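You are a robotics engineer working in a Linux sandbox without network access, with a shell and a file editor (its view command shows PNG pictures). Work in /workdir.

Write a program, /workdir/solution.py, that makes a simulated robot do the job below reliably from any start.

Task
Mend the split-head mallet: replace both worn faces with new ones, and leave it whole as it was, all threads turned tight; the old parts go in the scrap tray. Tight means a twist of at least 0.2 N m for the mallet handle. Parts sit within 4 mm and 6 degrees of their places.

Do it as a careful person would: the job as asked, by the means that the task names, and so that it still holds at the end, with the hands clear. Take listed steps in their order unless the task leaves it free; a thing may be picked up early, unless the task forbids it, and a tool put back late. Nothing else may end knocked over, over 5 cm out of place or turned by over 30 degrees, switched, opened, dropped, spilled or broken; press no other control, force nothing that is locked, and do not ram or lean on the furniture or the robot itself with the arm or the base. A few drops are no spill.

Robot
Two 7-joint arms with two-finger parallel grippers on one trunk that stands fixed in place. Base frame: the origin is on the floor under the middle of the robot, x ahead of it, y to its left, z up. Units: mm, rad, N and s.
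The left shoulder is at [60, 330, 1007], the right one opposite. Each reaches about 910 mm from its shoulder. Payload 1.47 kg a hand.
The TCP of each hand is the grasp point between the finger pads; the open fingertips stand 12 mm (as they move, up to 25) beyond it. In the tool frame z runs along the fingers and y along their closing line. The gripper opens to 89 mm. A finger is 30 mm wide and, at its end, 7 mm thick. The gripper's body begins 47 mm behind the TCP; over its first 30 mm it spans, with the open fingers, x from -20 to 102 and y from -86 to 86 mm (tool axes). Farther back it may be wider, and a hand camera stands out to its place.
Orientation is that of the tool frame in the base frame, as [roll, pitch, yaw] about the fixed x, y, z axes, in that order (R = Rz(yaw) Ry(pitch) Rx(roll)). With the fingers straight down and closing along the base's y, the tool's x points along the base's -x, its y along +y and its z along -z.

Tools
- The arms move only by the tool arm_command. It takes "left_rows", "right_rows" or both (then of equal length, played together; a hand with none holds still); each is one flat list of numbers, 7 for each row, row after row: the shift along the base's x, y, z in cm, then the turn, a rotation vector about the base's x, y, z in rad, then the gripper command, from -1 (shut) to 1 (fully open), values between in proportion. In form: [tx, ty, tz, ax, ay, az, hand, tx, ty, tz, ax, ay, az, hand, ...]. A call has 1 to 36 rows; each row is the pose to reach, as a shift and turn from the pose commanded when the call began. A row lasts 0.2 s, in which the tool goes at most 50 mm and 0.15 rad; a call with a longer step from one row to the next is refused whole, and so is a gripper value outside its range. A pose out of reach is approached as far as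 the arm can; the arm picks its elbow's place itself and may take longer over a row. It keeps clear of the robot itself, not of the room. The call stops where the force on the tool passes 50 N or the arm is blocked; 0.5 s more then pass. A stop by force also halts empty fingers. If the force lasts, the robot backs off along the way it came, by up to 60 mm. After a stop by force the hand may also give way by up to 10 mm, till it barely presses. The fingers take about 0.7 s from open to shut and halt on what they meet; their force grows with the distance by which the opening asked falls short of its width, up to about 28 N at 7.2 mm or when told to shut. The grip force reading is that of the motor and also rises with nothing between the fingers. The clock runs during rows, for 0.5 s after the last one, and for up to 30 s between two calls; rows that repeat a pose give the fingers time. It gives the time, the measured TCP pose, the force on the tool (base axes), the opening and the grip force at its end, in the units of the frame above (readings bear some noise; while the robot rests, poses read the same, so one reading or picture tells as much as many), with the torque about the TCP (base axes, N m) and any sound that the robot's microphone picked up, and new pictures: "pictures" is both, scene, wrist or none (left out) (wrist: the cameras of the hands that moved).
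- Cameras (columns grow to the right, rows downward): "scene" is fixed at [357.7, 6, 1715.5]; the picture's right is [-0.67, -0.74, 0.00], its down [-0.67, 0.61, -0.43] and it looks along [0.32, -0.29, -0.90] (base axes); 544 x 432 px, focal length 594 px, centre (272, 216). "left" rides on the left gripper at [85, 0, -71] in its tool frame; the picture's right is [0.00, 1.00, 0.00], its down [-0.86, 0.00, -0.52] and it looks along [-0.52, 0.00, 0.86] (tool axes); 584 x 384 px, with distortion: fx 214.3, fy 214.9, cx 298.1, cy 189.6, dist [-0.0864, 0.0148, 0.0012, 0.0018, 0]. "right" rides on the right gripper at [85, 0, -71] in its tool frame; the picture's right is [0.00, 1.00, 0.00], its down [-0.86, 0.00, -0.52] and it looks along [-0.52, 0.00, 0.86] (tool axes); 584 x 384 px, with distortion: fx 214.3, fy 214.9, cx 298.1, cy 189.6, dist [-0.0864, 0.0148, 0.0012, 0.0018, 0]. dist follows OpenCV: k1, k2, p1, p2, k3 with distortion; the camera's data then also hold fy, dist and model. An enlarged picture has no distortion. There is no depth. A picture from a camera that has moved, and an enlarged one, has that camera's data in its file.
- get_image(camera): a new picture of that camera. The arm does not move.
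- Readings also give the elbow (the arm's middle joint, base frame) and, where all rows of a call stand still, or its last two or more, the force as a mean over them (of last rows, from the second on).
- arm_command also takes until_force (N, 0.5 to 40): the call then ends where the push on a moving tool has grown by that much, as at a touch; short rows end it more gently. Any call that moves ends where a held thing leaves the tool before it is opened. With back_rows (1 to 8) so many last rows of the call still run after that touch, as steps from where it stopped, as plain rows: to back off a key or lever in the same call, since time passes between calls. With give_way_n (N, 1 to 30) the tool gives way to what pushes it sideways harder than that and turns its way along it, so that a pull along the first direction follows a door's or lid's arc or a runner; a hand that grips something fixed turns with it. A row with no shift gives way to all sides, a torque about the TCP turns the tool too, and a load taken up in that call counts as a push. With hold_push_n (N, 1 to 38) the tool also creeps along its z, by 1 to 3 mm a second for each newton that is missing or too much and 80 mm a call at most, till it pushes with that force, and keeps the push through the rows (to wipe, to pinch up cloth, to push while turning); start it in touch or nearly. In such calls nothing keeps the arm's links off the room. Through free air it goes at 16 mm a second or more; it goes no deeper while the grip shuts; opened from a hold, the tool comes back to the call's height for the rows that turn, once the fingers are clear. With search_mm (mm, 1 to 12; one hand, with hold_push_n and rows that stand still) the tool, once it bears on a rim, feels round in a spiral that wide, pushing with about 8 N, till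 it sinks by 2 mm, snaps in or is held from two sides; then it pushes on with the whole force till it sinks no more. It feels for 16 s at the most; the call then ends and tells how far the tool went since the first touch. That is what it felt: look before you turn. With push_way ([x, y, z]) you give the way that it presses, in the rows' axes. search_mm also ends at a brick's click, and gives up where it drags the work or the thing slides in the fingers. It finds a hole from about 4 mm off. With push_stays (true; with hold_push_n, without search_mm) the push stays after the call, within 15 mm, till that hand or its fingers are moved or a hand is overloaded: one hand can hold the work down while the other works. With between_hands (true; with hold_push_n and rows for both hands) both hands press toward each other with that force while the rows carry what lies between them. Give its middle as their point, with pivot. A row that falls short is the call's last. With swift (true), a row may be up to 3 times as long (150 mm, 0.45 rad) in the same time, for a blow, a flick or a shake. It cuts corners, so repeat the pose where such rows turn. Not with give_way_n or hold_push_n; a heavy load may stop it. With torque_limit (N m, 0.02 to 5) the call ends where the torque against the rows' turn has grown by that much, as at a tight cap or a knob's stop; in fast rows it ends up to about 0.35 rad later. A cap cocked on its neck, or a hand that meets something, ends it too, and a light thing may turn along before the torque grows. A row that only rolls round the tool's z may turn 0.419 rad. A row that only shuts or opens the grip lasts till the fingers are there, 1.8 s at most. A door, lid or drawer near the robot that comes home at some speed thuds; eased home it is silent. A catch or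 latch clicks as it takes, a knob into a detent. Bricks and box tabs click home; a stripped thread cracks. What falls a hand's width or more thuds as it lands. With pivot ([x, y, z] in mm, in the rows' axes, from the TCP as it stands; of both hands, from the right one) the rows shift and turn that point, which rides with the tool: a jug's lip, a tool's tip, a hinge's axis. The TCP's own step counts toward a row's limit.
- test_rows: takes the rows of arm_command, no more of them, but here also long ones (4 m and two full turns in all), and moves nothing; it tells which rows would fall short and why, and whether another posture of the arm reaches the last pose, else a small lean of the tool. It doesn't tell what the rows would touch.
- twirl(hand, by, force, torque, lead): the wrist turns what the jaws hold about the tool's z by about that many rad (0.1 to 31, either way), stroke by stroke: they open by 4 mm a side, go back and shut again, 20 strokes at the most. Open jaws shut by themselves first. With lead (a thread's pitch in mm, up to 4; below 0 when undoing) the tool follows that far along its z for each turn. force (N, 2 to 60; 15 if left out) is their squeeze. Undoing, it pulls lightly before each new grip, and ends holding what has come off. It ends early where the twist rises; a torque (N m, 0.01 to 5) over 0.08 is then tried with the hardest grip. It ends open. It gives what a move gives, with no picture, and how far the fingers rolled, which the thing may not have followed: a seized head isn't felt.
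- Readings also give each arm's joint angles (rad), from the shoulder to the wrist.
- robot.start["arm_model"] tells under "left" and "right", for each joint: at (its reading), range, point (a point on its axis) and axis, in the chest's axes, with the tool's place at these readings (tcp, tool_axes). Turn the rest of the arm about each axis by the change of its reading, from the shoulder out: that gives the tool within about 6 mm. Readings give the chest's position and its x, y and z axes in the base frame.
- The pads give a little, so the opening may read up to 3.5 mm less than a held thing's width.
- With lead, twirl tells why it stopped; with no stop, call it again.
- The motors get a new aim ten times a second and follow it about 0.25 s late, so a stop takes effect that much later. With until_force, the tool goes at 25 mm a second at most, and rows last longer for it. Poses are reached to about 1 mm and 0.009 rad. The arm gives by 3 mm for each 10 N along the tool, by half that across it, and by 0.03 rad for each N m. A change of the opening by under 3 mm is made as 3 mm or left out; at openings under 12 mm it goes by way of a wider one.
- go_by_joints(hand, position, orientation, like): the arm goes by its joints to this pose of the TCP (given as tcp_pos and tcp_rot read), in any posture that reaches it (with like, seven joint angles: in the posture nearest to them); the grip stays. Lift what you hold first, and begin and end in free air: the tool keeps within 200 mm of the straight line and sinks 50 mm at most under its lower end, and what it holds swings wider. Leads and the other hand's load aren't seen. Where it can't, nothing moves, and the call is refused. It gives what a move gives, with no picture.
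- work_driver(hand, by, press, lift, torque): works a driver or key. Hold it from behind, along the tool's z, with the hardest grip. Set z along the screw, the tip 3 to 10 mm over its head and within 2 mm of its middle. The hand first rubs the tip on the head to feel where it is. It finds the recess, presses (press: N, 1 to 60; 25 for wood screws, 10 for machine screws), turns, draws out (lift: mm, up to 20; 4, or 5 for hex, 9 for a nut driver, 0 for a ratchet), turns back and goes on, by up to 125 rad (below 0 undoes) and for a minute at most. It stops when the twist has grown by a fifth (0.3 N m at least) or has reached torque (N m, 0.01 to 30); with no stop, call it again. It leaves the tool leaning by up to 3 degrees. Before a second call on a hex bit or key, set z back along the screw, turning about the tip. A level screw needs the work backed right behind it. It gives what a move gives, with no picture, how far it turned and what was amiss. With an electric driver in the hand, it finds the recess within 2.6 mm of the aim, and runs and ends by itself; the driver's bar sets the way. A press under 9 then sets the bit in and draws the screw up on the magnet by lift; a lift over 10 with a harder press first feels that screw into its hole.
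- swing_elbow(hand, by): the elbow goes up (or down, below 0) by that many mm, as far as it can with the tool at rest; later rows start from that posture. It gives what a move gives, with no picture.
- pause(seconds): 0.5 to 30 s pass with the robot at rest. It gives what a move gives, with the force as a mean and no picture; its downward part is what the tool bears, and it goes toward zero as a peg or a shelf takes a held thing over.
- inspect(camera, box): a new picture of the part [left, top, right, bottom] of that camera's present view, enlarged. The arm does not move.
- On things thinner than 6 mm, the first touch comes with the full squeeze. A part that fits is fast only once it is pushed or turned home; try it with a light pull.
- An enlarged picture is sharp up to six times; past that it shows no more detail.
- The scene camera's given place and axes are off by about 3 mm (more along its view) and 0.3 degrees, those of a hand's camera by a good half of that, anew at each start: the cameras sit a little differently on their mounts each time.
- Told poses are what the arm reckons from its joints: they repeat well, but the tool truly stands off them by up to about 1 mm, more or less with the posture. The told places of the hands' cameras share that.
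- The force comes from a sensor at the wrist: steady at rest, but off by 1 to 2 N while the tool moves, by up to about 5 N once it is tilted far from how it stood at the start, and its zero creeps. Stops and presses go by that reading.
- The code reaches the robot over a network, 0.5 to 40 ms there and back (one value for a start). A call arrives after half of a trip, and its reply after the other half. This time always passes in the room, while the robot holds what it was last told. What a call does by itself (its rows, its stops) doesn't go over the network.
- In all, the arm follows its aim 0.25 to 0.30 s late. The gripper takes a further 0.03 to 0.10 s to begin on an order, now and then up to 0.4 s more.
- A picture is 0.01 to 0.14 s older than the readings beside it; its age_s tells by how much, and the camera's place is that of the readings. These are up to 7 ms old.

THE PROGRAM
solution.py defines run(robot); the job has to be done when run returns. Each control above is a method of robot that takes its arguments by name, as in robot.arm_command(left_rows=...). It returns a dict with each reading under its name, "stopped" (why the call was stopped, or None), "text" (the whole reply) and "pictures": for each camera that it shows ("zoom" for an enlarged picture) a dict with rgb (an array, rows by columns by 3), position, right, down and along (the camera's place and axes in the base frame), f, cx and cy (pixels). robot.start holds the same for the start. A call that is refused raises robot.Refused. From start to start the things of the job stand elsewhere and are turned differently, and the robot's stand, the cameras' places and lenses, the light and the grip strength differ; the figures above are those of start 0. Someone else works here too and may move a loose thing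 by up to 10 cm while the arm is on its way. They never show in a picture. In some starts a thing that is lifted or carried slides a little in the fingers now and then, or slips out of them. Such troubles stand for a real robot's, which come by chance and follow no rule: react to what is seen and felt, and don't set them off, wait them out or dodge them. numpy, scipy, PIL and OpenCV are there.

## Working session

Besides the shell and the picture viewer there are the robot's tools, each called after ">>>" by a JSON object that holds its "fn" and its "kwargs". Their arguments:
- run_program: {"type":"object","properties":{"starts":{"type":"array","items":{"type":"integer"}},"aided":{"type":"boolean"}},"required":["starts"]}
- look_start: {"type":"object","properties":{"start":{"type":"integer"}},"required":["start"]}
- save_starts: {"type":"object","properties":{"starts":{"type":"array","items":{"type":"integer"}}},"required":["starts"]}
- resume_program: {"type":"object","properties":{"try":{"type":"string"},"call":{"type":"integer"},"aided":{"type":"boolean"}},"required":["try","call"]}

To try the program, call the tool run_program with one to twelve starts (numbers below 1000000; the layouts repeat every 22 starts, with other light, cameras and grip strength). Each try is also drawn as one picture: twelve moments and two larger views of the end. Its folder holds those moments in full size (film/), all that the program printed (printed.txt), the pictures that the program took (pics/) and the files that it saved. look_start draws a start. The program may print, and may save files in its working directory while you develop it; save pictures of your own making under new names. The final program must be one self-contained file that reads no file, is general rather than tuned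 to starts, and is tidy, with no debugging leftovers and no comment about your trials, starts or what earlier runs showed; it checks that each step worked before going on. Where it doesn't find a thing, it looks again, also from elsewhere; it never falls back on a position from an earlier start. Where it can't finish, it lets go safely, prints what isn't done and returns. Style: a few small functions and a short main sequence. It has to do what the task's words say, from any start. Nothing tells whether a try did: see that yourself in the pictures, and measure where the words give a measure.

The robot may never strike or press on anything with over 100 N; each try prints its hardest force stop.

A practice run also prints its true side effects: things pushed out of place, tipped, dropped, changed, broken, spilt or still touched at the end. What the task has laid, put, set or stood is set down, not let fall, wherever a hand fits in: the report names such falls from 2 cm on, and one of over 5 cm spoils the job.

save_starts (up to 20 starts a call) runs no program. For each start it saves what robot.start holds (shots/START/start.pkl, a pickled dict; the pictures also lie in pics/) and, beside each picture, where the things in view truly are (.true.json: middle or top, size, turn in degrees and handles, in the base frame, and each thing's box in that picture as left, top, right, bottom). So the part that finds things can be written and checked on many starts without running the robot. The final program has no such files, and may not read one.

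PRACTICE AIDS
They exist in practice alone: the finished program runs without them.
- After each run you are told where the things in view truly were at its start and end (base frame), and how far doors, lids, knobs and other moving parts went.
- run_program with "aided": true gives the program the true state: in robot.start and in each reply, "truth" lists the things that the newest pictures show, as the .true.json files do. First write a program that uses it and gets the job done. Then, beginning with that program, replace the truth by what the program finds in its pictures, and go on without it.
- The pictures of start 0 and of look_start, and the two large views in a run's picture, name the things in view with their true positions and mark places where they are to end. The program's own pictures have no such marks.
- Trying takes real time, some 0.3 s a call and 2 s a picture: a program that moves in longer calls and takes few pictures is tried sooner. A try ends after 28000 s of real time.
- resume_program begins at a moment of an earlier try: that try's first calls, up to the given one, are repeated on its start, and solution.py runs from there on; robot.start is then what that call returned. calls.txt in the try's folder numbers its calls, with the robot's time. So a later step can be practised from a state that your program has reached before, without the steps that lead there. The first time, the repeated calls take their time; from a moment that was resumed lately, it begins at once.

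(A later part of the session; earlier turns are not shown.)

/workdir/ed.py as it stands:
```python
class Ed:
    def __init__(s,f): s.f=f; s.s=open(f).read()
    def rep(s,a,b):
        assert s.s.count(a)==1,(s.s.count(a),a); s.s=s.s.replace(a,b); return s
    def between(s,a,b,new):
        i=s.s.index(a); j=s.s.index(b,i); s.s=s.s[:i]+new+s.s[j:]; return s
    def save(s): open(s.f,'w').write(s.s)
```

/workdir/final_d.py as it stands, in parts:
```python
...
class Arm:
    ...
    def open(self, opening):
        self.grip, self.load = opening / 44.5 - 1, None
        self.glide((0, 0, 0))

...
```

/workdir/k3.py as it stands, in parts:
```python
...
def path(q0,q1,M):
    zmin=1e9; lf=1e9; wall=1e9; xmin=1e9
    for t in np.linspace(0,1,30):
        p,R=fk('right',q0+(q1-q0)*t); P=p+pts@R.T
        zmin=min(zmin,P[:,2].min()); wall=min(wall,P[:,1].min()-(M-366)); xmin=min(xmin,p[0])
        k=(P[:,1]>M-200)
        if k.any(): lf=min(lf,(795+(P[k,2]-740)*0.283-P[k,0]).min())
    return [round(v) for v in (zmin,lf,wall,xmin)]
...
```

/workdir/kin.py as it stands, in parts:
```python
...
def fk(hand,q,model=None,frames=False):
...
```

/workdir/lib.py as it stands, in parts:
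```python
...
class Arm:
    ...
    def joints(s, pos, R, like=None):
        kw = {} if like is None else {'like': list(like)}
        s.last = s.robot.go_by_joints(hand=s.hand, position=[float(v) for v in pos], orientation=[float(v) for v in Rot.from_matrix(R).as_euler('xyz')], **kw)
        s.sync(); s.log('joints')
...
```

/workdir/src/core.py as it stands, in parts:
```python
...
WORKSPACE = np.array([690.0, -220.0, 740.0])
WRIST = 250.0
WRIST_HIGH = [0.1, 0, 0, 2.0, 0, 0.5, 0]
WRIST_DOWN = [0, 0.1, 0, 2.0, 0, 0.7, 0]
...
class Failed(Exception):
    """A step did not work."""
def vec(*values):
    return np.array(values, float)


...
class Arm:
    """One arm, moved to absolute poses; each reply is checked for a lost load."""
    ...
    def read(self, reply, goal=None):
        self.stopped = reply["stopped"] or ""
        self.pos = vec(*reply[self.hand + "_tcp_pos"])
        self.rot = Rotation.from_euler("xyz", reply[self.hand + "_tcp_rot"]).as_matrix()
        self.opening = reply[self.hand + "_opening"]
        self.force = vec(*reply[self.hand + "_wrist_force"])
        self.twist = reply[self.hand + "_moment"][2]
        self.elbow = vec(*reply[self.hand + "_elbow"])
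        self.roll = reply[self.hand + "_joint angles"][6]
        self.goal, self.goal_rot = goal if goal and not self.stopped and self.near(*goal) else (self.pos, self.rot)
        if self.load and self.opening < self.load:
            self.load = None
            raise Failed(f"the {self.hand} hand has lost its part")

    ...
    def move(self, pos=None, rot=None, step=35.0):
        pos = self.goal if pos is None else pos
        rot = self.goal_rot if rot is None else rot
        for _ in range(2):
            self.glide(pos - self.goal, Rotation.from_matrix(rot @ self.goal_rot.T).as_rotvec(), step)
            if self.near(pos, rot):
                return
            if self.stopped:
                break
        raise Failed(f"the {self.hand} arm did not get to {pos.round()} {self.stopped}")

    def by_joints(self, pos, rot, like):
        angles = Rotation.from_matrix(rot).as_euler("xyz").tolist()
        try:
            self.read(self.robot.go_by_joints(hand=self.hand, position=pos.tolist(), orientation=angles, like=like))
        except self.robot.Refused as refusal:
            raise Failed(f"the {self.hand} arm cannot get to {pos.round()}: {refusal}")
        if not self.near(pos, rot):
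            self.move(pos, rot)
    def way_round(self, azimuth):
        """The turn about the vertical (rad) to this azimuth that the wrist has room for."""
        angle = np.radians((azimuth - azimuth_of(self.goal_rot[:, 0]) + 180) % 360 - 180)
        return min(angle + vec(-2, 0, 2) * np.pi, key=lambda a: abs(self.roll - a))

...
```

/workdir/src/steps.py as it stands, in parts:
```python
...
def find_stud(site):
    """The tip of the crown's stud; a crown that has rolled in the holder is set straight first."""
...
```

View /workdir/runs/053_start240/film.png

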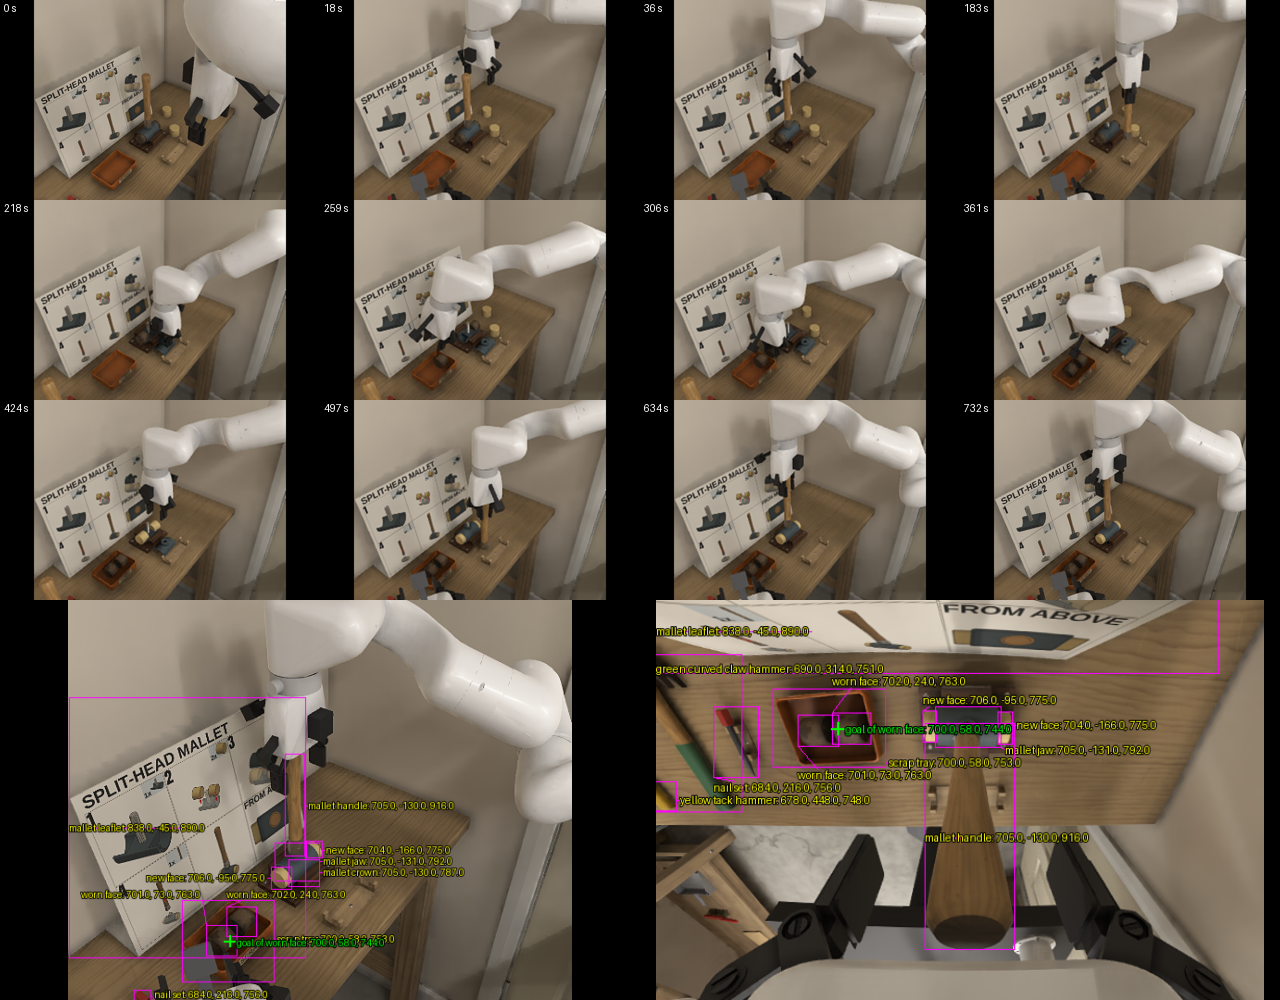

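```bash
cd /workdir && cat src/vision.py && cat kin.py && cat fin.sh b.sh && ls runs/053_start240/film
```

```text
def plane(centre, half, azimuth, scale):
    """The points of a level rectangle, scale to the mm."""
    x, y = np.meshgrid(*[np.arange(-round(h * scale), round(h * scale) + 1) / scale for h in half])
    return centre + np.dstack([x, y, 0 * x]) @ turn(UP, azimuth).T


class View:
    """A picture and its camera, corrected by the error (shift, turn) of the camera's mount."""

    def __init__(self, picture, error=np.zeros(6), wood=np.zeros(3)):
        self.picture, self.wood = picture, wood
        told = np.array([picture[key] for key in ("right", "down", "along")])
        self.origin = picture["position"] + error[:3] @ told
        self.axes = Rotation.from_rotvec(error[3:6]).as_matrix().T @ told

    def project(self, points):
        lens = self.picture
        x, y, depth = np.moveaxis((points - self.origin) @ self.axes.T, -1, 0)
        x, y = np.array([x, y]) / np.maximum(depth, 1.0)
        k1, k2, p1, p2, k3 = lens.get("dist", np.zeros(5))
        r2 = x * x + y * y
        gain = 1 + r2 * (k1 + r2 * (k2 + r2 * k3)) + 2 * (p1 * y + p2 * x)
        return np.stack([lens["f"] * (x * gain + p2 * r2) + lens["cx"],
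                         lens.get("fy", lens["f"]) * (y * gain + p1 * r2) + lens["cy"]], -1)

    def shows(self, point):
        pixel, size = self.project(point), vec(*self.picture["rgb"].shape[1::-1])
        return np.all(abs(pixel - size / 2) < size / 2 - 18)

    def tints(self, centre, half, azimuth=0, scale=1):
        """The colours of a level rectangle round centre, at scale pixels to the mm."""
        grid = plane(centre, half, azimuth, scale)
        shrink = self.picture["f"] / np.linalg.norm(self.origin - centre) / scale
        rgb = cv2.GaussianBlur(np.float32(self.picture["rgb"]), (0, 0), 0.45 * shrink)
        pixels = np.float32(np.clip(self.project(grid), -9, 999))
        flat = cv2.remap(rgb, pixels, None, cv2.INTER_LINEAR, borderMode=cv2.BORDER_REPLICATE)
        return np.moveaxis(cv2.GaussianBlur(np.log(flat + 4), (0, 0), 1) @ TINT - self.wood, -1, 0)

    def mask(self, kind, centre, half, azimuth=0, scale=1):
        """How much each spot of a level rectangle has the colour of this kind of thing."""
        light, red, yellow = self.tints(centre, half, azimuth, scale)
        wooden = WOOD.colour(light, red, yellow)
        return np.float32(kind.colour(light - (np.median(light[wooden]) if wooden.any() else 0), red, yellow))

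    def share(self, kind, centre, half, azimuth=0):
        return self.mask(kind, centre, half, azimuth).mean()

    def distance(self, kind, start, azimuth, half_width):
        """How far from start a strip towards azimuth first has this kind's colour."""
        strip = self.mask(kind, start + 250 * heading(azimuth), (250, half_width), azimuth)
        return np.argmax(np.r_[strip.mean(axis=0) > 0.7, True])

    def patches(self, kind, centre, half):
        """Middle and azimuth of each patch on the bench with this kind's colour and size."""
        mask, wooden = (self.mask(k, centre, (half, half)) for k in (kind, WOOD))
        mask = cv2.morphologyEx(np.uint8(mask), cv2.MORPH_OPEN, np.ones((3, 3)))
        mask = cv2.morphologyEx(mask, cv2.MORPH_CLOSE, np.ones((9, 9)))
        found = []
        for contour in cv2.findContours(mask, cv2.RETR_EXTERNAL, cv2.CHAIN_APPROX_SIMPLE)[0]:
            (x, y), sides, angle = cv2.minAreaRect(contour)
            around = cv2.getRectSubPix(wooden, (int(max(sides)) + 70,) * 2, (x, y))
            if np.abs(np.sort(sides) - kind.size).max() < 13 and around.mean() > 0.15:
                found.append((centre + (x - half, y - half, 0), angle + 90 * (sides[1] > sides[0])))
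        return sorted(found, key=lambda patch: np.linalg.norm(patch[0] - centre))

    def blobs(self, kind, centre, half, least):
        """Middles of face-sized blobs of this kind's colour, the clearest first."""
        r = np.hypot(*np.mgrid[-26:27, -26:27])
        core, rim = r < 17, abs(r - 23) < 3
        score = cv2.filter2D(self.mask(kind, centre, half), -1, core / core.sum() - 0.7 * rim / rim.sum())
        while score.max() > least:
            x, y = cv2.minMaxLoc(score)[3]
            cv2.circle(score, (x, y), 32, 0, -1)
            yield centre + (x - half[0], y - half[1], 0)

    def outline(self, kind, guess, radius, search, facing=None, square=None, scale=5):
        """Middle and score (up to 1) of a level disc that has more of this kind's colour than its surround.

        With square, it is a square turned to that azimuth; with facing, only that side counts.
        """
        area = guess, [search + radius + 3] * 2, square or 0, scale
        grid = plane(*area)
        gy, gx = np.gradient(cv2.GaussianBlur(self.mask(kind, *area), (0, 0), 1.1) * scale)
        steep, size = np.hypot(gx, gy) + 0.05, round(radius * scale) + 6
        r = np.linalg.norm(np.mgrid[-size:size + 1, -size:size + 1], 2 if square is None else 12, axis=0)
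        ny, nx = np.gradient(r)
        ring = np.exp(-0.5 * (r - radius * scale) ** 2)
        if facing is not None:
            ring *= nx * facing[0] + ny * facing[1] > 0.25
        score = -(cv2.filter2D(gx / steep, -1, ring * nx) + cv2.filter2D(gy / steep, -1, ring * ny)) / ring.sum()
        score[np.linalg.norm(grid - guess, axis=2) > search] = 0
        near = np.linalg.norm(grid - grid.reshape(-1, 3)[score.argmax()], axis=2) < 1.5
        weight = near * (np.maximum(score - 0.93 * score.max(), 0) + 1e-9)
        return np.tensordot(weight, grid, 2) / weight.sum(), score.max()

    def face(self, kind, guess):
        """Middle, score and azimuth of the axis (None if it stands) of a face seen from above."""
        fits = [(*self.outline(kind, guess, 18.8 if a is not None else 20.2, 16, square=a, scale=2), a)
                for a in (None, *range(0, 90, 5))]
        middle, score, azimuth = max(fits, key=lambda fit: fit[1])
        if azimuth is not None:
            across, along = np.std(np.gradient(self.tints(middle, (13, 13), azimuth)[0]), axis=(1, 2))
            azimuth += 90 * (along > across)
        return middle, score, azimuth


class Site:
    """What the arm's camera has learnt: the bench's colour, the places of things and its own error."""

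    def __init__(self, arm):
        self.arm, self.wood, self.wall = arm, np.zeros(3), -np.inf
        self.tray, self.parked, self.tried = None, False, []
        self.camera = View(arm.robot.start["pictures"][arm.hand])
        self.camera.origin = (self.camera.origin - arm.pos) @ arm.rot
        self.camera.axes = self.camera.axes @ arm.rot
        self.assume(WORKSPACE, 0)

    def assume(self, origin, azimuth):
        self.sightings, self.error, self.origin, self.azimuth = [], np.zeros(6), origin, azimuth

    def at(self, *offset):
        return self.origin + turn(UP, self.azimuth) @ offset

    def local(self, points):
        return (points - self.origin) @ turn(UP, self.azimuth)

    def above(self, point, height=HOVER):
        return level(point) + (self.origin[2] + height) * UP

    def aim(self, azimuth, tilt=0.0):
        return aim(self.azimuth + azimuth, tilt)

    def look(self, centre=None, radius=None):
        """A picture from where the hand is; with a centre, enlarged round it."""
        arm = self.arm
        arm.rest()
        if centre is None:
            return View(arm.robot.get_image(camera=arm.hand)["pictures"][arm.hand], self.error, self.wood)
        cross = centre + radius * np.array([(0, 0, 0), (1, 0, 0), (0, 1, 0), (-1, 0, 0), (0, -1, 0)])
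        pixels = self.camera.project((cross - arm.pos) @ arm.rot)
        size = vec(*self.camera.picture["rgb"].shape[1::-1])
        half = size * np.clip(np.abs(pixels - pixels[0]).max() / size[1], 1 / 12, 0.49)
        middle = np.clip(pixels[0], half, size - half)
        box = [int(v) for v in (*(middle - half), *(middle + half))]
        return View(arm.robot.inspect(camera=arm.hand, box=box)["pictures"]["zoom"], self.error, self.wood)

    def ready(self):
        """Bring the arm into its usual posture above the bench."""
        load = self.arm.load
        try:
            self.arm.by_joints(self.at(-95, -130, 200), aim(0, 10), WRIST_DOWN)
        except Failed:
            if self.arm.load != load:
                raise
            self.arm.by_joints(self.at(-40, -130, 330), aim(0, 35), WRIST_DOWN)

    def travel(self, pos, rot):
        """Go to a pose above the work; a wide turn of the hand is made where the arm has room."""
        arm, azimuth = self.arm, azimuth_of(rot[:, 0])
        if self.local(arm.elbow)[1] < self.wall + 140:
            NOTE('elbow', self.local(arm.elbow)[1] - self.wall)
            self.ready()
        if abs(arm.way_round(azimuth)) > 2:
            arm.move(self.at(-70, 0, 160), aim(azimuth_of(arm.rot[:, 0])))
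            arm.swing(azimuth)
        arm.move(pos, rot)

    def look_down(self, spot, radius):
        """An enlarged picture from as nearly above a spot as the arm has room for."""
        x, y, _ = self.local(spot)
        rot = aim(azimuth_of(spot - SHOULDER), 15)
        self.travel(self.at(min(x, 50), np.clip(y, self.wall + 150, 240), 235) - rot @ self.camera.origin, rot)
        return self.look(spot, radius)

    def lookout(self, y):
        """A wide picture of the bench."""
        self.travel(self.at(-115, y, 270), self.aim(0, 25))
        return self.look()

    def survey(self):
        """Measure where the side wall is, and the edge and foot of the leaning leaflet."""
        view = self.lookout(-150)
        self.wall = -100 - view.distance(WALL, self.at(-40, -100, 0), self.azimuth - 90, 80)
        self.edge = self.wall + 25 + view.distance(WALL, self.at(112, self.wall + 25, 30), self.azimuth + 90, 6)
        self.foot = 60 + view.distance(WALL, self.at(60, self.edge + 15, 0), self.azimuth, 8)

    def room(self, points, others=None):
        """How far points stay from the wall and the leaflet; with other faces, from all things too."""
        x, y, z = self.local(points).T
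        gaps = [y - self.wall, np.maximum(self.foot + 0.3 * z - x, self.edge - y)]
        if others is not None:
            boxes = [(*self.local(other)[:2], 18, 18, 36) for other in others]
            if self.tray is not None:
                boxes.append((*self.local(self.tray)[:2], 55, 55, 26))
            for bx, by, length, width, top in boxes + FIXTURES:
                gaps.append(np.max([abs(x - bx) - length, abs(y - by) - width, z - top], axis=0))
        return np.min(gaps)

    def wrist_room(self, pos, rot):
        return self.local(pos - WRIST * rot[:, 2])[1] - self.wall

    def grip_room(self, pos, rot, opening, others=()):
        """The least room that a grip from above leaves: round the hand, at the wall, in reach and in the wrist."""
        slew = rot[:, 0] @ heading(azimuth_of(pos - SHOULDER))
        return min(self.room(hull(pos, rot, opening), others), self.wrist_room(pos, rot) - 135,
                   715 - np.linalg.norm(pos - WRIST * rot[:, 2] - SHOULDER), 200 * (slew + 0.7))

    def roomiest(self, grips, others=()):
        """The first untried one of these grips (pos, rot, opening, ...) with room enough, or else the roomiest."""
        def room(grip):
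            again = any(np.abs(hull(*grip[:3]) - tried).max() < 12 for tried in self.tried)
            return -np.inf if again else min(self.grip_room(*grip[:3], others), 4)

        grip = max(grips, key=room)
        NOTE('room', self.grip_room(*grip[:3], others), azimuth_of(grip[1][:, 0]), grip[1][:, 2], *grip[2:])
        if room(grip) < -10:
            raise Failed("there is no room for the hand")
        self.tried.append(hull(*grip[:3]))
        return grip

    def sight(self, view, search=4):
        """Refit to the holder's screws in this view; give how far off they still seem in it."""
        seen = []
        for screw in SCREWS:
            spot, score = view.outline(BRIGHT, self.at(*screw), 3.5, search)
            if score > 0.62 and view.shows(spot):
                seen.append((view.picture, screw, view.axes @ (spot - view.origin)))
        self.sightings += seen
        prior = np.r_[np.zeros(6), self.origin, self.azimuth]
        spread = np.r_[[1.8] * 3, [0.0025] * 3, 10, 10, 10, 5]

        def misses(fit, sightings):
            for picture, screw, ray in sightings:
                camera, spot = View(picture, fit), fit[6:9] + turn(UP, fit[9]) @ screw
                ray = ray @ camera.axes
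                yield camera.origin + ray * (spot[2] - camera.origin[2]) / ray[2] - spot

        def cost(x):
            return np.r_[np.ravel(list(misses(prior + x * spread, self.sightings))) / 0.3, x]

        fit = prior + spread * least_squares(cost, np.zeros(10), loss="soft_l1", f_scale=2, max_nfev=30).x
        self.error, self.origin, self.azimuth = fit[:6], fit[6:9], fit[9]
        view.__init__(view.picture, self.error, self.wood)
        return np.mean(list(misses(fit, seen)) or [np.zeros(3)], axis=0)
import numpy as np, pickle
from scipy.spatial.transform import Rotation as Rot
from scipy.optimize import least_squares
S=pickle.load(open('/workdir/shots/0/start.pkl','rb'))
def fk(hand,q,model=None,frames=False):
    m=(model or S['arm_model'])[hand]
    R=np.eye(3); t=np.zeros(3); pts=[]
    for a,p,ax,qi in zip(m['at'],m['point'],m['axis'],q):
        p=np.array(p); ax=np.array(ax); ax=ax/np.linalg.norm(ax)
        Ri=Rot.from_rotvec(ax*(qi-a)).as_matrix()
        pts.append(R@p+t+[0,0,1007])
        t=R@(p-Ri@p)+t; R=R@Ri
    pos=R@np.array(m['tcp'])+t+[0,0,1007]; Rt=R@np.array(m['tool_axes']).T
    return (pos,Rt,pts) if frames else (pos,Rt)
def ik(hand,pos,R,q0=None,w=1e-3):
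    m=S['arm_model'][hand]; q0=np.array(m['at'] if q0 is None else q0); rg=np.array(m['range'])
    def f(q):
        p,Rt=fk(hand,q)
        return np.r_[p-pos,300*Rot.from_matrix(Rt@R.T).as_rotvec(),w*(q-q0)]
    r=least_squares(f,np.clip(q0,rg[:,0]+1e-3,rg[:,1]-1e-3),bounds=(rg[:,0],rg[:,1]))
    return r.x,np.linalg.norm(r.fun[:6])
DOWN=np.diag([-1.,1,-1])
if __name__=='__main__':
    for y in (-230,-180,-130):
        for z in (980,1000,1010,1020,1030,1040,1060,1080):
            q,e=ik('right',np.array([705,y,z]),DOWN)
            print(y,z,np.round(q,2),round(e,1))
# the final program: no notes, no spy
cd /workdir && cat src/core.py src/vision.py src/steps.py | grep -v "^ *NOTE(" > solution.py && python -c "import ast;ast.parse(open('solution.py').read())" && wc -l solution.py
cd /workdir && cat src/core.py src/vision.py src/steps.py src/dev.py > solution.py && python -m pyflakes solution.py 2>/dev/null; python -c "import ast;ast.parse(open('solution.py').read())"; wc -l solution.py
00_0s.png
01_18s.png
02_36s.png
03_183s.png
04_218s.png
05_259s.png
06_306s.png
07_361s.png
08_424s.png
09_497s.png
10_634s.png
11_732s.png
```

```bash
cd /workdir && cp solution.py final_d_backup.py && cmp solution.py final_d.py; cat src/dev.py; cat src/x13.py | head -40; tail -12 runs/053_start240/calls.txt; head -3 runs/053_start240/calls.txt
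```

```text
import json as _json, traceback as _tb
class Spy:
    def __init__(s, robot):
        s.r, s.start, s.Refused, s.n = robot, robot.start, robot.Refused, 0
        if not (s.start.get('pictures') or {}).get('right'): s.start = dict(s.start, pictures=robot.get_image(camera='right')['pictures'])
        s.f = open('log.txt', 'w'); s.j = open('calls.jsonl', 'w'); s.seen = {}; s.truth = robot.start.get('truth', [])
    def note(s, *a): print('#', *a, file=s.f, flush=True)
    def __getattr__(s, name):
        def call(**kw):
            r = getattr(s.r, name)(**kw); s.n += 1
            st = [f for f in _tb.extract_stack()[:-1] if f.name not in ('<module>',)][-9:]
            names = [f.name for f in st]
            if 'run' in names: names = names[names.index('run') + 1:]
            h = kw.get('hand') or kw.get('camera') or ('left' if 'left_rows' in kw else 'right')
            if h == 'scene': h = 'right'
            rec = {k: v for k, v in r.items() if k not in ('pictures', 'text')}; rec.update(n=s.n, call=name, by=names, hand=h)
            s.j.write(_json.dumps(rec, default=lambda o: np.asarray(o).tolist()) + '\n'); s.j.flush()
            if name in ('get_image', 'inspect'):
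                s.truth = r.get('truth', [])
                T = [f"{t['name'].replace('mallet ', '')}{[round(v) for v in t.get('centre', t.get('top'))]}/{t['yaw']:.0f}/{t.get('tilt')}" for t in s.truth
                     if t['name'] not in ('scrap tray',) and s.seen.get((t['name'], str(t.get('centre', t.get('top'))), t.get('tilt'))) is None]
                for t in s.truth: s.seen[(t['name'], str(t.get('centre', t.get('top'))), t.get('tilt'))] = 1
                print(s.n, name, h[0], '>'.join(names[-3:]), *T, file=s.f, flush=True)
            else:
                R = Rotation.from_euler('xyz', r[h + '_tcp_rot']).as_matrix()
                print(s.n, f"{r['time_s']:.0f}s", h[0], '>'.join(n for n in names if n != 'glide'), r[h + '_tcp_pos'], f"az{azimuth_of(R[:, 0]):.0f}", 'F', r[h + '_wrist_force'], 'o', r[h + '_opening'],
                      'q', np.round(r[h + '_joint angles'], 1).tolist(), (r['stopped'] or '')[-60:], file=s.f, flush=True)
            return r
        return call
_run = run
np.set_printoptions(precision=2, suppress=True, linewidth=200)
def NOTE(*a): SPY.note(*[round(float(v), 2) if isinstance(v, (float, np.floating)) else v for v in a])
def run(robot):
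    global SPY
    SPY = Spy(robot)
    try: _run(SPY)
    except Exception:
        SPY.note(_tb.format_exc()); print(_tb.format_exc()[-400:])

import random
def tr():
    T = SPY.r.get_image(camera='scene')['truth'] + SPY.r.get_image(camera='right')['truth']
    t = next((t for t in T if 'handle' in t['name']), None)
    return f"{[round(v) for v in t['centre']]} tilt {t['tilt']}" if t else '?'
def renew_head(site): return find_stud(site)[0]
PLAN = dict(high=[0 * random.uniform(3, 26)], hop=2)
def let_slide(arm, d):
    """as a slide would: the handle sinks by up to d in the fingers, till it rests on something"""
    up = arm.goal; load = arm.load
    _touch0(arm, -d * UP, 1.5, 1)
    sunk = up[2] - arm.pos[2]
    arm.open(28.5 if False else arm.opening + 3.2); arm.glide(up - arm.goal); arm.grasp(KNOB_WIDTH); print(f"slid {sunk:.0f}", end=' ')
def regrip(site, spot, _r=regrip):
    _r(site, spot); d = PLAN['high'].pop(0) if PLAN['high'] else 0
    if d: site.arm.open(31); site.arm.move(site.arm.goal + d * UP); site.arm.grasp(KNOB_WIDTH)
    print(f"regrip+{d:.0f}", end=' ')
def see_ferrule(site, length, _s=see_ferrule):
    names = [f.name for f in _tb.extract_stack()]
    if 'steer' in names and PLAN['hop'] == 1:
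        PLAN['hop'] = 0; print('before look', end=' '); let_slide(site.arm, 12)
    return _s(site, length)
_touch0 = Arm.touch
def _touch(self, shift, force, step):
    names = [f.name for f in _tb.extract_stack()]
    if 'steer' in names and PLAN['hop'] == 2 and shift[2] > -20:
        PLAN['hop'] = 0; print('before touch', end=' '); let_slide(self, 12)
    return _touch0(self, shift, force, step)
Arm.touch = _touch
def tighten_handle(site):
    print('rolled', site.arm.twirl(by=8, lead=PITCH, torque=TIGHT), site.arm.stopped[:20], tr())
318 720.3 s arm_command
319 721.2 s arm_command
320 722.7 s arm_command
321 723.6 s arm_command
322 726.8 s arm_command
323 727.6 s arm_command
324 728.4 s arm_command
325 729.1 s arm_command
326 730.0 s arm_command
327 730.9 s arm_command
328 731.6 s arm_command
329 732.4 s arm_command
1 3.4 s arm_command
2 7.0 s go_by_joints
3 11.0 s go_by_joints
```

```bash
cd /workdir && cat > src/x14.py <<'EOF'

def run(robot):
    np.set_printoptions(precision=2, suppress=True, linewidth=200)
    s = robot.start
    print(s['right_tcp_pos'], s['right_tcp_rot'], s['right_joint angles'], s['right_elbow'], s['right_opening'], s['stopped'])
    print(s['text'][:600])
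    print(s['arm_model']['right']['range'] if 'arm_model' in s else '')
    arm = Arm(robot, 'right')
    rows = [float(v) for k in np.arange(1, 8) / 7 for v in (*(k * vec(-13, 0, 3.2)), 0, 0, 0, 1)]
    print(robot.test_rows(right_rows=rows)['text'][:900])
EOF
cat src/core.py src/vision.py src/steps.py src/x14.py | grep -v "^ *NOTE(" > solution.py
```

```text
(no output)
```

>>> {"fn": "resume_program", "kwargs": {"try": "053_start240", "call": 323}}

```text
start 240: the program ran to its end; ended at 728 s after 1 calls; force stops 0; side effects: none; picture: runs/054_start240/film.png
truly, at the start (base frame, mm): new face middle [642.0, -210.0, 757.0], turned 51.0 degrees; new face middle [732.0, -286.0, 757.0], turned 45.0 degrees; mallet jaw middle [705.0, -130.0, 793.0], turned -90.0 degrees; mallet handle middle [705.0, -130.0, 917.0], turned -90.0 degrees; worn face middle [705.0, -95.0, 776.0], turned -177.0 degrees; worn face middle [705.0, -165.0, 776.0], turned -165.0 degrees; scrap top [700.0, 57.0, 744.0], turned -88.0 degrees
truly, at the end (base frame, mm): new face middle [706.0, -95.0, 775.0], turned -2.0 degrees; new face middle [704.0, -166.0, 775.0], turned -2.0 degrees; mallet jaw middle [705.0, -131.0, 792.0], turned -92.0 degrees; mallet handle middle [705.0, -130.0, 916.0], turned -60.0 degrees; worn face middle [702.0, 24.0, 763.0], turned 2.0 degrees; worn face middle [701.0, 73.0, 763.0], turned 3.0 degrees; scrap top [700.0, 58.0, 744.0], turned -89.0 degrees; mallet leaflet middle [838.0, -45.0, 890.0], turned -92.0 degrees; mallet crown middle [705.0, -130.0, 787.0], turned -92.0 degrees; nail set middle [684.0, 216.0, 756.0], turned -90.0 degrees; scrap tray middle [700.0, 58.0, 753.0], turned -89.0 degrees; green curved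 claw hammer middle [690.0, 314.0, 751.0], turned -90.0 degrees; yellow tack hammer middle [678.0, 448.0, 748.0], turned -90.0 degrees; hammer peg middle [622.0, 561.0, 782.0], turned -90.0 degrees; hammer peg middle [664.0, 561.0, 782.0], turned -90.0 degrees; hammer peg middle [706.0, 561.0, 782.0], turned -90.0 degrees
[691.8, -130.1, 992.4] [3.141, -0.003, 0.004] [0.307, 1.278, -0.003, -0.084, 0.002, 1.943, 0.304] [341.9, -241.2, 1040.8] 88.9 None
time_s: 727.6
left_tcp_pos: [520.2, 248.3, 1000.2]
left_tcp_rot: [-3.131, -1.305, -0.536]
left_wrist_force: [-0.9, 0.7, 0.3]
left_moment: [-0.01, 0.01, -0.03]
left_opening: 60.1
left_grasp_force: 0.0
left_joint angles: [-0.305, 0.077, 0.054, 2.749, -0.869, -1.087, 0.243]
left_elbow: [131.9, 350.1, 1295.0]
right_tcp_pos: [691.8, -130.1, 992.4]
right_tcp_rot: [3.141, -0.003, 0.004]
right_wrist_force: [0.1, -0.4, 0.2]
right_moment: [0.07, 0.06, -0.01]
right_opening: 88.9
right_grasp_force: 0.1
right_joint angles: [0.307, 1.278, -0.003, -0.084, 0.002, 1.943, 0.304]
right_elbow: [341.9, -241.2, 104
[[-3.05433, 3.05433], [-2.02458, 2.05949], [-3.05433, 3.05433], [-0.05236, 3.15905], [-3.05433, 3.05433], [-1.65806, 3.10669], [-3.05433, 3.05433]]
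right hand would fall short: row 1, 2, 3, 4, 5, 6, 7 (row 1: joint 4 at its end (1 is at the shoulder); short by 18.0 mm and 0.0 rad; another posture of the arm reaches the last pose)
```

```bash
cd /workdir && ls runs/*/calls.jsonl | wc -l && cat > q4.py <<'EOF'
import json,glob,collections,numpy as np
best=collections.defaultdict(list)
for f in sorted(glob.glob('runs/0[345]*/calls.jsonl')):
    m=collections.defaultdict(lambda:9)
    for l in open(f):
        r=json.loads(l)
        if 'right_joint angles' not in r: continue
        k='>'.join([n for n in r['by'] if n not in('glide','read')][:2])
        m[k]=min(m[k],r['right_joint angles'][3])
    for k,v in m.items(): best[k].append((round(v,2),f.split('/')[1]))
for k,v in best.items():
    v.sort()
    if v[0][0]<0.8: print(k,len(v),[a for a,_ in v[:12]],v[0][1])
EOF
python q4.py
python - <<'EOF'
import sys; sys.path.insert(0,'/workdir')
from kin import *
for q4 in np.arange(-0.1,1.0,0.1):
    p,R,pts=fk('right',[0.3,1.0,0,q4,0,1.5,0],frames=True)
    print(round(q4,1), np.round(np.linalg.norm(pts[5]-pts[1]),1), np.round(np.linalg.norm(pts[4]-pts[1]),1))
EOF
```

```text
171
run>run 8 [0.48, 0.58, 0.86, 0.88, 0.9, 0.92, 0.97, 0.97] 030_start137
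renew_head>park_jaw 12 [0.65, 1.03, 1.15, 1.19, 1.55, 1.56, 1.61, 1.77, 1.91, 1.93, 2.16, 2.18] 030_start136
run>renew_head 71 [0.64, 0.69, 0.7, 0.71, 0.74, 0.74, 0.76, 0.76, 0.76, 0.76, 0.77, 0.78] 033_start164
run>unscrew_handle 64 [0.31, 0.37, 0.38, 0.38, 0.41, 0.48, 0.49, 0.5, 0.51, 0.52, 0.52, 0.54] 041_start174
run>hand_over 64 [0.55, 0.57, 0.8, 0.81, 0.81, 0.81, 0.81, 0.81, 0.82, 0.82, 0.82, 0.82] 050_start218
renew_head>scrap_faces 30 [0.63, 0.87, 0.88, 0.88, 0.88, 0.88, 0.89, 0.89, 0.89, 0.89, 0.89, 0.89] 033_start164
run>set_on_stud 61 [0.32, 0.34, 0.34, 0.35, 0.36, 0.37, 0.37, 0.38, 0.38, 0.38, 0.4, 0.41] 050_start230
run>start_thread 59 [0.53, 0.58, 0.59, 0.62, 0.62, 0.62, 0.62, 0.63, 0.64, 0.65, 0.65, 0.65] 033_start145
run>tighten_handle 59 [0.64, 0.67, 0.67, 0.67, 0.67, 0.67, 0.68, 0.68, 0.68, 0.68, 0.68, 0.68] 039_start182
run>withdraw 54 [0.6, 0.66, 0.68, 0.68, 0.68, 0.68, 0.68, 0.69, 0.69, 0.69, 0.69, 0.69] 041_start174
run>let_go 11 [0.44, 0.49, 0.62, 0.65, 0.69, 0.69, 0.69, 0.71, 0.82, 0.94, 1.74] 033_start166
run>set_upright 38 [0.62, 0.63, 0.66, 0.66, 0.69, 0.7, 0.71, 0.72, 0.72, 0.72, 0.72, 0.73] 050_start230
_run>move 2 [0.64, 0.72] 038_start174
_run>open 2 [0.65, 0.73] 038_start174
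_run>grasp 2 [0.65, 0.73] 038_start174
_run 2 [0.66, 0.73] 038_start174
-0.1 628.8 628.8
0.0 636.0 636.0
0.1 641.6 641.6
0.2 645.6 645.6
0.3 648.0 648.0
0.4 648.8 648.8
0.5 648.0 648.0
0.6 645.6 645.6
0.7 641.6 641.6
0.8 636.0 636.0
0.9 628.8 628.8
```

```bash
cd /workdir && python - <<'EOF'
from ed import Ed
e=Ed('src/core.py')
e.rep('''WRIST = 250.0
''','''WRIST, ELBOW_STRAIGHT = 250.0, 0.4
''')
e.rep('''        self.roll = reply[self.hand + "_joint angles"][6]
''','''        self.joints = vec(*reply[self.hand + "_joint angles"])
''')
e.rep('''key=lambda a: abs(self.roll - a))''','''key=lambda a: abs(self.joints[6] - a))''')
e.rep('''            if self.stopped:
                break
        raise Failed(f"the {self.hand} arm did not get to {pos.round()} {self.stopped}")
''','''            if self.stopped:
                break
            self.unlock_elbow()
        raise Failed(f"the {self.hand} arm did not get to {pos.round()} {self.stopped}")

    def unlock_elbow(self):
        """An elbow that has gone past straight cannot draw the hand in: bend it the usual way again."""
        past = ELBOW_STRAIGHT - self.joints[3]
        if past > 0.3:
            self.by_joints(self.pos, self.rot, (self.joints + past * vec(0, -1, 0, 2, 0, -1, 0)).tolist())
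''')
e.save()
EOF
grep -n "\.roll" src/*.py | head
cat > src/x14.py <<'EOF'

def run(robot):
    np.set_printoptions(precision=2, suppress=True, linewidth=200)
    arm = Arm(robot, 'right')
    _b = Arm.by_joints
    def b(self, *a):
        _b(self, *a); print('after joints', self.pos, self.joints, self.force, self.stopped, self.opening)
    Arm.by_joints = b
    arm.move(vec(575, -130, 1020), step=20)
    print(arm.pos, arm.joints)
EOF
cat src/core.py src/vision.py src/steps.py src/x14.py | grep -v "^ *NOTE(" > solution.py
```

```text
src/core_old.py:57:        self.roll = reply[self.hand + "_joint angles"][6]
src/core_old.py:87:        angle = min(angle + vec(-2, 0, 2) * np.pi, key=lambda a: abs(self.roll - a))
```

>>> {"fn": "resume_program", "kwargs": {"try": "053_start240", "call": 323}}

```text
start 240: the program ran to its end; ended at 732 s after 3 calls; force stops 0; side effects: none; picture: runs/055_start240/film.png
truly, at the start (base frame, mm): new face middle [642.0, -210.0, 757.0], turned 51.0 degrees; new face middle [732.0, -286.0, 757.0], turned 45.0 degrees; mallet jaw middle [705.0, -130.0, 793.0], turned -90.0 degrees; mallet handle middle [705.0, -130.0, 917.0], turned -90.0 degrees; worn face middle [705.0, -95.0, 776.0], turned -177.0 degrees; worn face middle [705.0, -165.0, 776.0], turned -165.0 degrees; scrap top [700.0, 57.0, 744.0], turned -88.0 degrees
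truly, at the end (base frame, mm): new face middle [706.0, -95.0, 775.0], turned -2.0 degrees; new face middle [704.0, -166.0, 775.0], turned -2.0 degrees; mallet jaw middle [705.0, -131.0, 792.0], turned -92.0 degrees; mallet handle middle [705.0, -130.0, 916.0], turned -60.0 degrees; worn face middle [702.0, 24.0, 763.0], turned 2.0 degrees; worn face middle [701.0, 73.0, 763.0], turned 3.0 degrees; scrap top [700.0, 58.0, 744.0], turned -89.0 degrees; mallet crown middle [705.0, -130.0, 787.0], turned -92.0 degrees; nail set middle [684.0, 216.0, 756.0], turned -90.0 degrees; mallet leaflet middle [838.0, -45.0, 890.0], turned -92.0 degrees; green curved claw hammer middle [690.0, 314.0, 751.0], turned -90.0 degrees; scrap tray middle [700.0, 58.0, 753.0], turned -89.0 degrees; yellow tack hammer middle [678.0, 448.0, 748.0], turned -90.0 degrees; hammer peg middle [622.0, 561.0, 782.0], turned -90.0 degrees; hammer peg middle [664.0, 561.0, 782.0], turned -90.0 degrees; hammer peg middle [706.0, 561.0, 782.0], turned -90.0 degrees
after joints [ 689.3 -129.8  992.7] [ 0.31  0.75 -0.01  0.88  0.    1.51  0.3 ] [ 0.2 -0.3  0.3]  88.9
[ 575.1 -129.6 1020. ] [ 0.36  0.26  0.01  1.57 -0.01  1.31  0.37]
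```

```bash
cd /workdir && cat > src/x15.py <<'EOF'

np.set_printoptions(precision=2, suppress=True, linewidth=200)
def renew_head(site): return find_stud(site)[0]
def flip(arm):
    d = arm.joints[3] - ELBOW_STRAIGHT
    try:
        _b(arm, arm.pos, arm.rot, (arm.joints - max(d, 0.3) * vec(0, -1, 0, 2, 0, -1, 0)).tolist())
    except Failed as e: print('no flip', e)
    print('flipped', arm.joints[3], end='; ')
_b = Arm.by_joints
def unlock(self, _u=Arm.unlock_elbow):
    q = self.joints[3]; _u(self); print('unlock', q, self.joints[3], self.pos, end='; ')
Arm.unlock_elbow = unlock
SEEN = set()
def loft(site, point, _l=loft):
    import traceback
    _l(site, point)
    who = traceback.extract_stack()[-2].name
    if who in ('hand_over', 'steer') and who not in SEEN:
        SEEN.add(who); flip(site.arm)
EOF
cat src/core.py src/vision.py src/steps.py src/x15.py | grep -v "^ *NOTE(" > solution.py
```

```text
(no output)
```

>>> {"fn": "run_program", "kwargs": {"starts": [240,230,231]}}

```text
start 240: the program ran to its end; ended at 463 s after 159 calls; force stops 0; side effects: none; picture: runs/056_start240/film.png
truly, at the start (base frame, mm): new face middle [642.0, -210.0, 757.0], turned 51.0 degrees; new face middle [732.0, -286.0, 757.0], turned 45.0 degrees; mallet jaw middle [705.0, -130.0, 793.0], turned -90.0 degrees; mallet handle middle [705.0, -130.0, 917.0], turned -90.0 degrees; worn face middle [705.0, -95.0, 776.0], turned -177.0 degrees; worn face middle [705.0, -165.0, 776.0], turned -165.0 degrees; scrap top [700.0, 57.0, 744.0], turned -88.0 degrees
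truly, at the end (base frame, mm): new face middle [642.0, -210.0, 757.0], turned 51.0 degrees; new face middle [732.0, -286.0, 757.0], turned 45.0 degrees; mallet jaw middle [705.0, -131.0, 792.0], turned -92.0 degrees; mallet handle middle [705.0, -130.0, 916.0], turned -52.0 degrees; worn face middle [706.0, -95.0, 775.0], turned 178.0 degrees; worn face middle [704.0, -166.0, 775.0], turned -1.0 degrees; scrap top [700.0, 57.0, 744.0], turned -88.0 degrees; mallet crown middle [705.0, -130.0, 787.0], turned -91.0 degrees; nail set middle [684.0, 216.0, 756.0], turned -90.0 degrees; mallet leaflet middle [838.0, -45.0, 890.0], turned -92.0 degrees; green curved claw hammer middle [690.0, 314.0, 751.0], turned -90.0 degrees; scrap tray middle [700.0, 57.0, 753.0], turned -88.0 degrees; yellow tack hammer middle [678.0, 448.0, 748.0], turned -90.0 degrees; hammer peg middle [622.0, 561.0, 782.0], turned -90.0 degrees; hammer peg middle [664.0, 561.0, 782.0], turned -90.0 degrees; hammer peg middle [706.0, 561.0, 782.0], turned -90.0 degrees
flipped 0.017; unlock -0.065 0.85 [ 689.5 -130.6 1030.1]; flipped 0.113;

start 230: the program ran to its end; ended at 556 s after 177 calls; force stops 0; side effects: none; picture: runs/056_start230/film.png
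truly, at the start (base frame, mm): new face middle [714.0, -282.0, 757.0], turned 149.0 degrees; new face middle [831.0, -386.0, 757.0], turned -103.0 degrees; mallet jaw middle [705.0, -130.0, 793.0], turned -90.0 degrees; mallet handle middle [705.0, -130.0, 917.0], turned -90.0 degrees; worn face middle [705.0, -95.0, 776.0], turned -177.0 degrees; worn face middle [705.0, -165.0, 776.0], turned -165.0 degrees; scrap top [670.0, 94.0, 744.0], turned -92.0 degrees
truly, at the end (base frame, mm): new face middle [714.0, -282.0, 757.0], turned 149.0 degrees; new face middle [831.0, -386.0, 757.0], turned -103.0 degrees; mallet jaw middle [705.0, -129.0, 792.0], turned -91.0 degrees; mallet handle middle [705.0, -130.0, 916.0], turned 3.0 degrees; worn face middle [706.0, -94.0, 775.0], turned -1.0 degrees; worn face middle [704.0, -165.0, 775.0], turned -1.0 degrees; scrap top [670.0, 94.0, 744.0], turned -92.0 degrees; mallet crown middle [705.0, -130.0, 787.0], turned -91.0 degrees; mallet leaflet middle [840.0, -120.0, 890.0], turned -88.0 degrees; nail set middle [684.0, 216.0, 756.0], turned -90.0 degrees; scrap tray middle [670.0, 94.0, 753.0], turned -92.0 degrees; green curved claw hammer middle [690.0, 314.0, 751.0], turned -90.0 degrees; yellow tack hammer middle [678.0, 448.0, 748.0], turned -90.0 degrees; hammer peg middle [622.0, 561.0, 782.0], turned -90.0 degrees; hammer peg middle [664.0, 561.0, 782.0], turned -90.0 degrees; hammer peg middle [706.0, 561.0, 782.0], turned -90.0 degrees
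flipped -0.009; unlock -0.073 0.85 [ 691.8 -131.3 1027.9]; flipped 0.08; unlock -0.051 0.845 [ 691.8 -128.9  991. ];

start 231: the program ran to its end; ended at 455 s after 158 calls; force stops 0; side effects: none; picture: runs/056_start231/film.png
truly, at the start (base frame, mm): new face middle [622.0, -314.0, 757.0], turned -37.0 degrees; new face middle [705.0, -342.0, 757.0], turned 0.0 degrees; mallet jaw middle [705.0, -180.0, 793.0], turned -90.0 degrees; mallet handle middle [705.0, -180.0, 917.0], turned -90.0 degrees; worn face middle [705.0, -145.0, 776.0], turned -177.0 degrees; worn face middle [705.0, -215.0, 776.0], turned -165.0 degrees; scrap top [697.0, -6.0, 744.0], turned -109.0 degrees
truly, at the end (base frame, mm): new face middle [622.0, -314.0, 757.0], turned -37.0 degrees; new face middle [705.0, -342.0, 757.0], turned 0.0 degrees; mallet jaw middle [705.0, -179.0, 792.0], turned -91.0 degrees; mallet handle middle [705.0, -180.0, 916.0], turned -69.0 degrees; worn face middle [706.0, -144.0, 775.0], turned 179.0 degrees; worn face middle [705.0, -215.0, 775.0], turned -1.0 degrees; scrap top [697.0, -6.0, 744.0], turned -109.0 degrees; mallet crown middle [705.0, -180.0, 787.0], turned -91.0 degrees; mallet leaflet middle [833.0, -186.0, 890.0], turned -90.0 degrees; nail set middle [684.0, 166.0, 756.0], turned -90.0 degrees; scrap tray middle [697.0, -6.0, 753.0], turned -109.0 degrees; green curved claw hammer middle [690.0, 264.0, 751.0], turned -90.0 degrees; hammer peg middle [622.0, 511.0, 782.0], turned -90.0 degrees; yellow tack hammer middle [678.0, 398.0, 748.0], turned -90.0 degrees; hammer peg middle [664.0, 511.0, 782.0], turned -90.0 degrees; hammer peg middle [706.0, 511.0, 782.0], turned -90.0 degrees
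flipped 0.925; flipped 0.855;
```

```bash
cd /workdir && for s in 230 240; do echo == $s; awk '{printf "%s:%s:%s ", $1,$2,substr($4,1,5)} END {print ""}' runs/056_start$s/calls.txt | sed 's/:arm_c//g'; done; sh fin.sh; cp solution.py final_e.py; awk 'length>120' solution.py; grep -c NOTE solution.py; diff final_d.py final_e.py
```

```text
== 230
1:3.2 2:6.8:go_by 3:10.8:go_by 4:11.9:pause 5:11.9:get_i 6:13.1:pause 7:13.1:inspe 8:16.4 9:18.5 10:19.6:pause 11:19.6:inspe 12:21.4 13:22.9 14:24.0:pause 15:24.0:inspe 16:27.2 17:28.3:pause 18:28.3:inspe 19:31.5 20:32.6:pause 21:32.6:inspe 22:35.8 23:36.9:pause 24:36.9:inspe 25:37.7 26:38.9 27:114.0:twirl 28:174.4:twirl 29:175.8 30:177.4 31:178.4:pause 32:179.4 33:181.1:go_by 34:181.9 35:183.7:go_by 36:185.7 37:187.2 38:188.0 39:189.2 40:191.8 41:193.8 42:194.9 43:195.9 44:197.1 45:200.3 46:202.4 47:203.5:pause 48:203.5:get_i 49:206.1 50:207.2:pause 51:207.2:inspe 52:209.9 53:211.8 54:215.2 55:217.1 56:218.7 57:219.8 58:221.0 59:223.8 60:224.5 61:227.9 62:229.5 63:230.5 64:235.0 65:236.2 66:237.2:pause 67:237.2:inspe 68:239.1 69:239.9 70:241.1 71:243.2 72:245.0 73:246.5:go_by 74:250.7 75:251.6 76:252.6:pause 77:252.6:inspe 78:253.5 79:255.7 80:257.0 81:265.1 82:266.6 83:268.2 84:275.9 85:277.8 86:279.2 87:280.6 88:288.5 89:290.1 90:291.6 91:299.4 92:301.2 93:302.9 94:310.6 95:312.2 96:313.7 97:321.4 98:323.2 99:324.6 100:325.8 101:326.5 102:392.0:twirl 103:451.8:twirl 104:457.8 105:458.8 106:459.8 107:460.8 108:461.7 109:462.7 110:463.8 111:464.8 112:465.8 113:466.7 114:468.5 115:469.5 116:471.2 117:475.0 118:476.2 119:478.0 120:478.9 121:479.9 122:480.9 123:481.9 124:483.6 125:484.6 126:485.8 127:486.8 128:487.8 129:489.6 130:493.4 131:494.3 132:495.3 133:496.3 134:497.4 135:498.4 136:499.5 137:500.5 138:502.3 139:503.2 140:504.2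 141:505.2 142:507.0 143:510.8 144:511.7 145:512.7 146:513.7 147:514.7 148:515.6 149:516.8 150:517.8 151:519.6 152:520.5 153:521.5 154:522.5 155:524.3 156:528.0 157:529.0 158:530.0 159:531.0 160:532.0 161:532.9 162:534.1 163:535.2 164:536.2 165:537.9 166:538.9 167:539.9 168:541.7 169:544.0 170:545.0 171:546.0 172:547.2 173:548.0 174:551.1 175:551.9 176:553.7:go_by 177:555.8 
== 240
1:3.2 2:6.8:go_by 3:10.9:go_by 4:11.9:pause 5:11.9:get_i 6:13.0:pause 7:13.1:inspe 8:16.3 9:17.8 10:18.8:pause 11:18.8:inspe 12:20.4 13:21.1 14:22.1:pause 15:22.2:inspe 16:25.4 17:26.4:pause 18:26.4:inspe 19:29.6 20:30.6:pause 21:30.7:inspe 22:33.8 23:34.9:pause 24:34.9:inspe 25:35.7 26:36.8 27:100.8:twirl 28:174.5:twirl 29:175.6 30:177.2 31:178.2:pause 32:179.1 33:180.9:go_by 34:181.6 35:183.4:go_by 36:185.1 37:186.7 38:187.4 39:188.3 40:190.9 41:192.8 42:193.9 43:194.9 44:196.0 45:199.9 46:202.1 47:203.1:pause 48:203.1:get_i 49:205.0 50:206.0:pause 51:206.0:inspe 52:207.9 53:209.0 54:212.9 55:214.7 56:215.8 57:216.9 58:218.1 59:221.2 60:221.9 61:225.3 62:226.0 63:226.9 64:231.1 65:232.2 66:233.3 67:234.3:pause 68:234.3:inspe 69:235.4 70:236.1 71:237.3 72:239.4 73:241.2 74:242.6:go_by 75:246.9 76:247.8 77:248.8:pause 78:248.8:inspe 79:249.8 80:252.4 81:253.1 82:260.9 83:262.2 84:264.0 85:264.7 86:325.8:twirl 87:372.6:twirl 88:376.9 89:377.9 90:378.8 91:379.8 92:380.7 93:381.6 94:382.8 95:383.7 96:384.6 97:385.6 98:386.5 99:387.5 100:388.4 101:392.1 102:393.3 103:394.4 104:395.3 105:396.2 106:397.2 107:398.1 108:399.1 109:400.1 110:401.0 111:402.0 112:402.9 113:403.9 114:407.6 115:408.5 116:410.2 117:411.3 118:413.1 119:414.0 120:414.9 121:415.9 122:416.8 123:417.8 124:418.8 125:419.7 126:421.4 127:425.2 128:426.1 129:427.1 130:428.0 131:428.9 132:429.9 133:430.8 134:431.7 135:432.7 136:433.6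 137:434.6 138:435.5 139:436.4 140:440.2 141:441.1 142:442.1 143:443.1 144:444.0 145:445.0 146:445.9 147:446.8 148:447.9 149:448.8 150:449.8 151:450.7 152:451.6 153:454.0 154:454.9 155:455.9 156:457.0 157:457.8 158:461.0 159:462.9 
1048 solution.py
0
17c17
< WRIST = 250.0
---
> WRIST, ELBOW_STRAIGHT = 250.0, 0.4
131c131
<         self.roll = reply[self.hand + "_joint angles"][6]
---
>         self.joints = vec(*reply[self.hand + "_joint angles"])
160a161
>             self.unlock_elbow()
162a164,169
>     def unlock_elbow(self):
>         """An elbow that has gone past straight cannot draw the hand in: bend it the usual way again."""
>         past = ELBOW_STRAIGHT - self.joints[3]
>         if past > 0.3:
>             self.by_joints(self.pos, self.rot, (self.joints + past * vec(0, -1, 0, 2, 0, -1, 0)).tolist())
> 
175c182
<         return min(angle + vec(-2, 0, 2) * np.pi, key=lambda a: abs(self.roll - a))
---
>         return min(angle + vec(-2, 0, 2) * np.pi, key=lambda a: abs(self.joints[6] - a))
```

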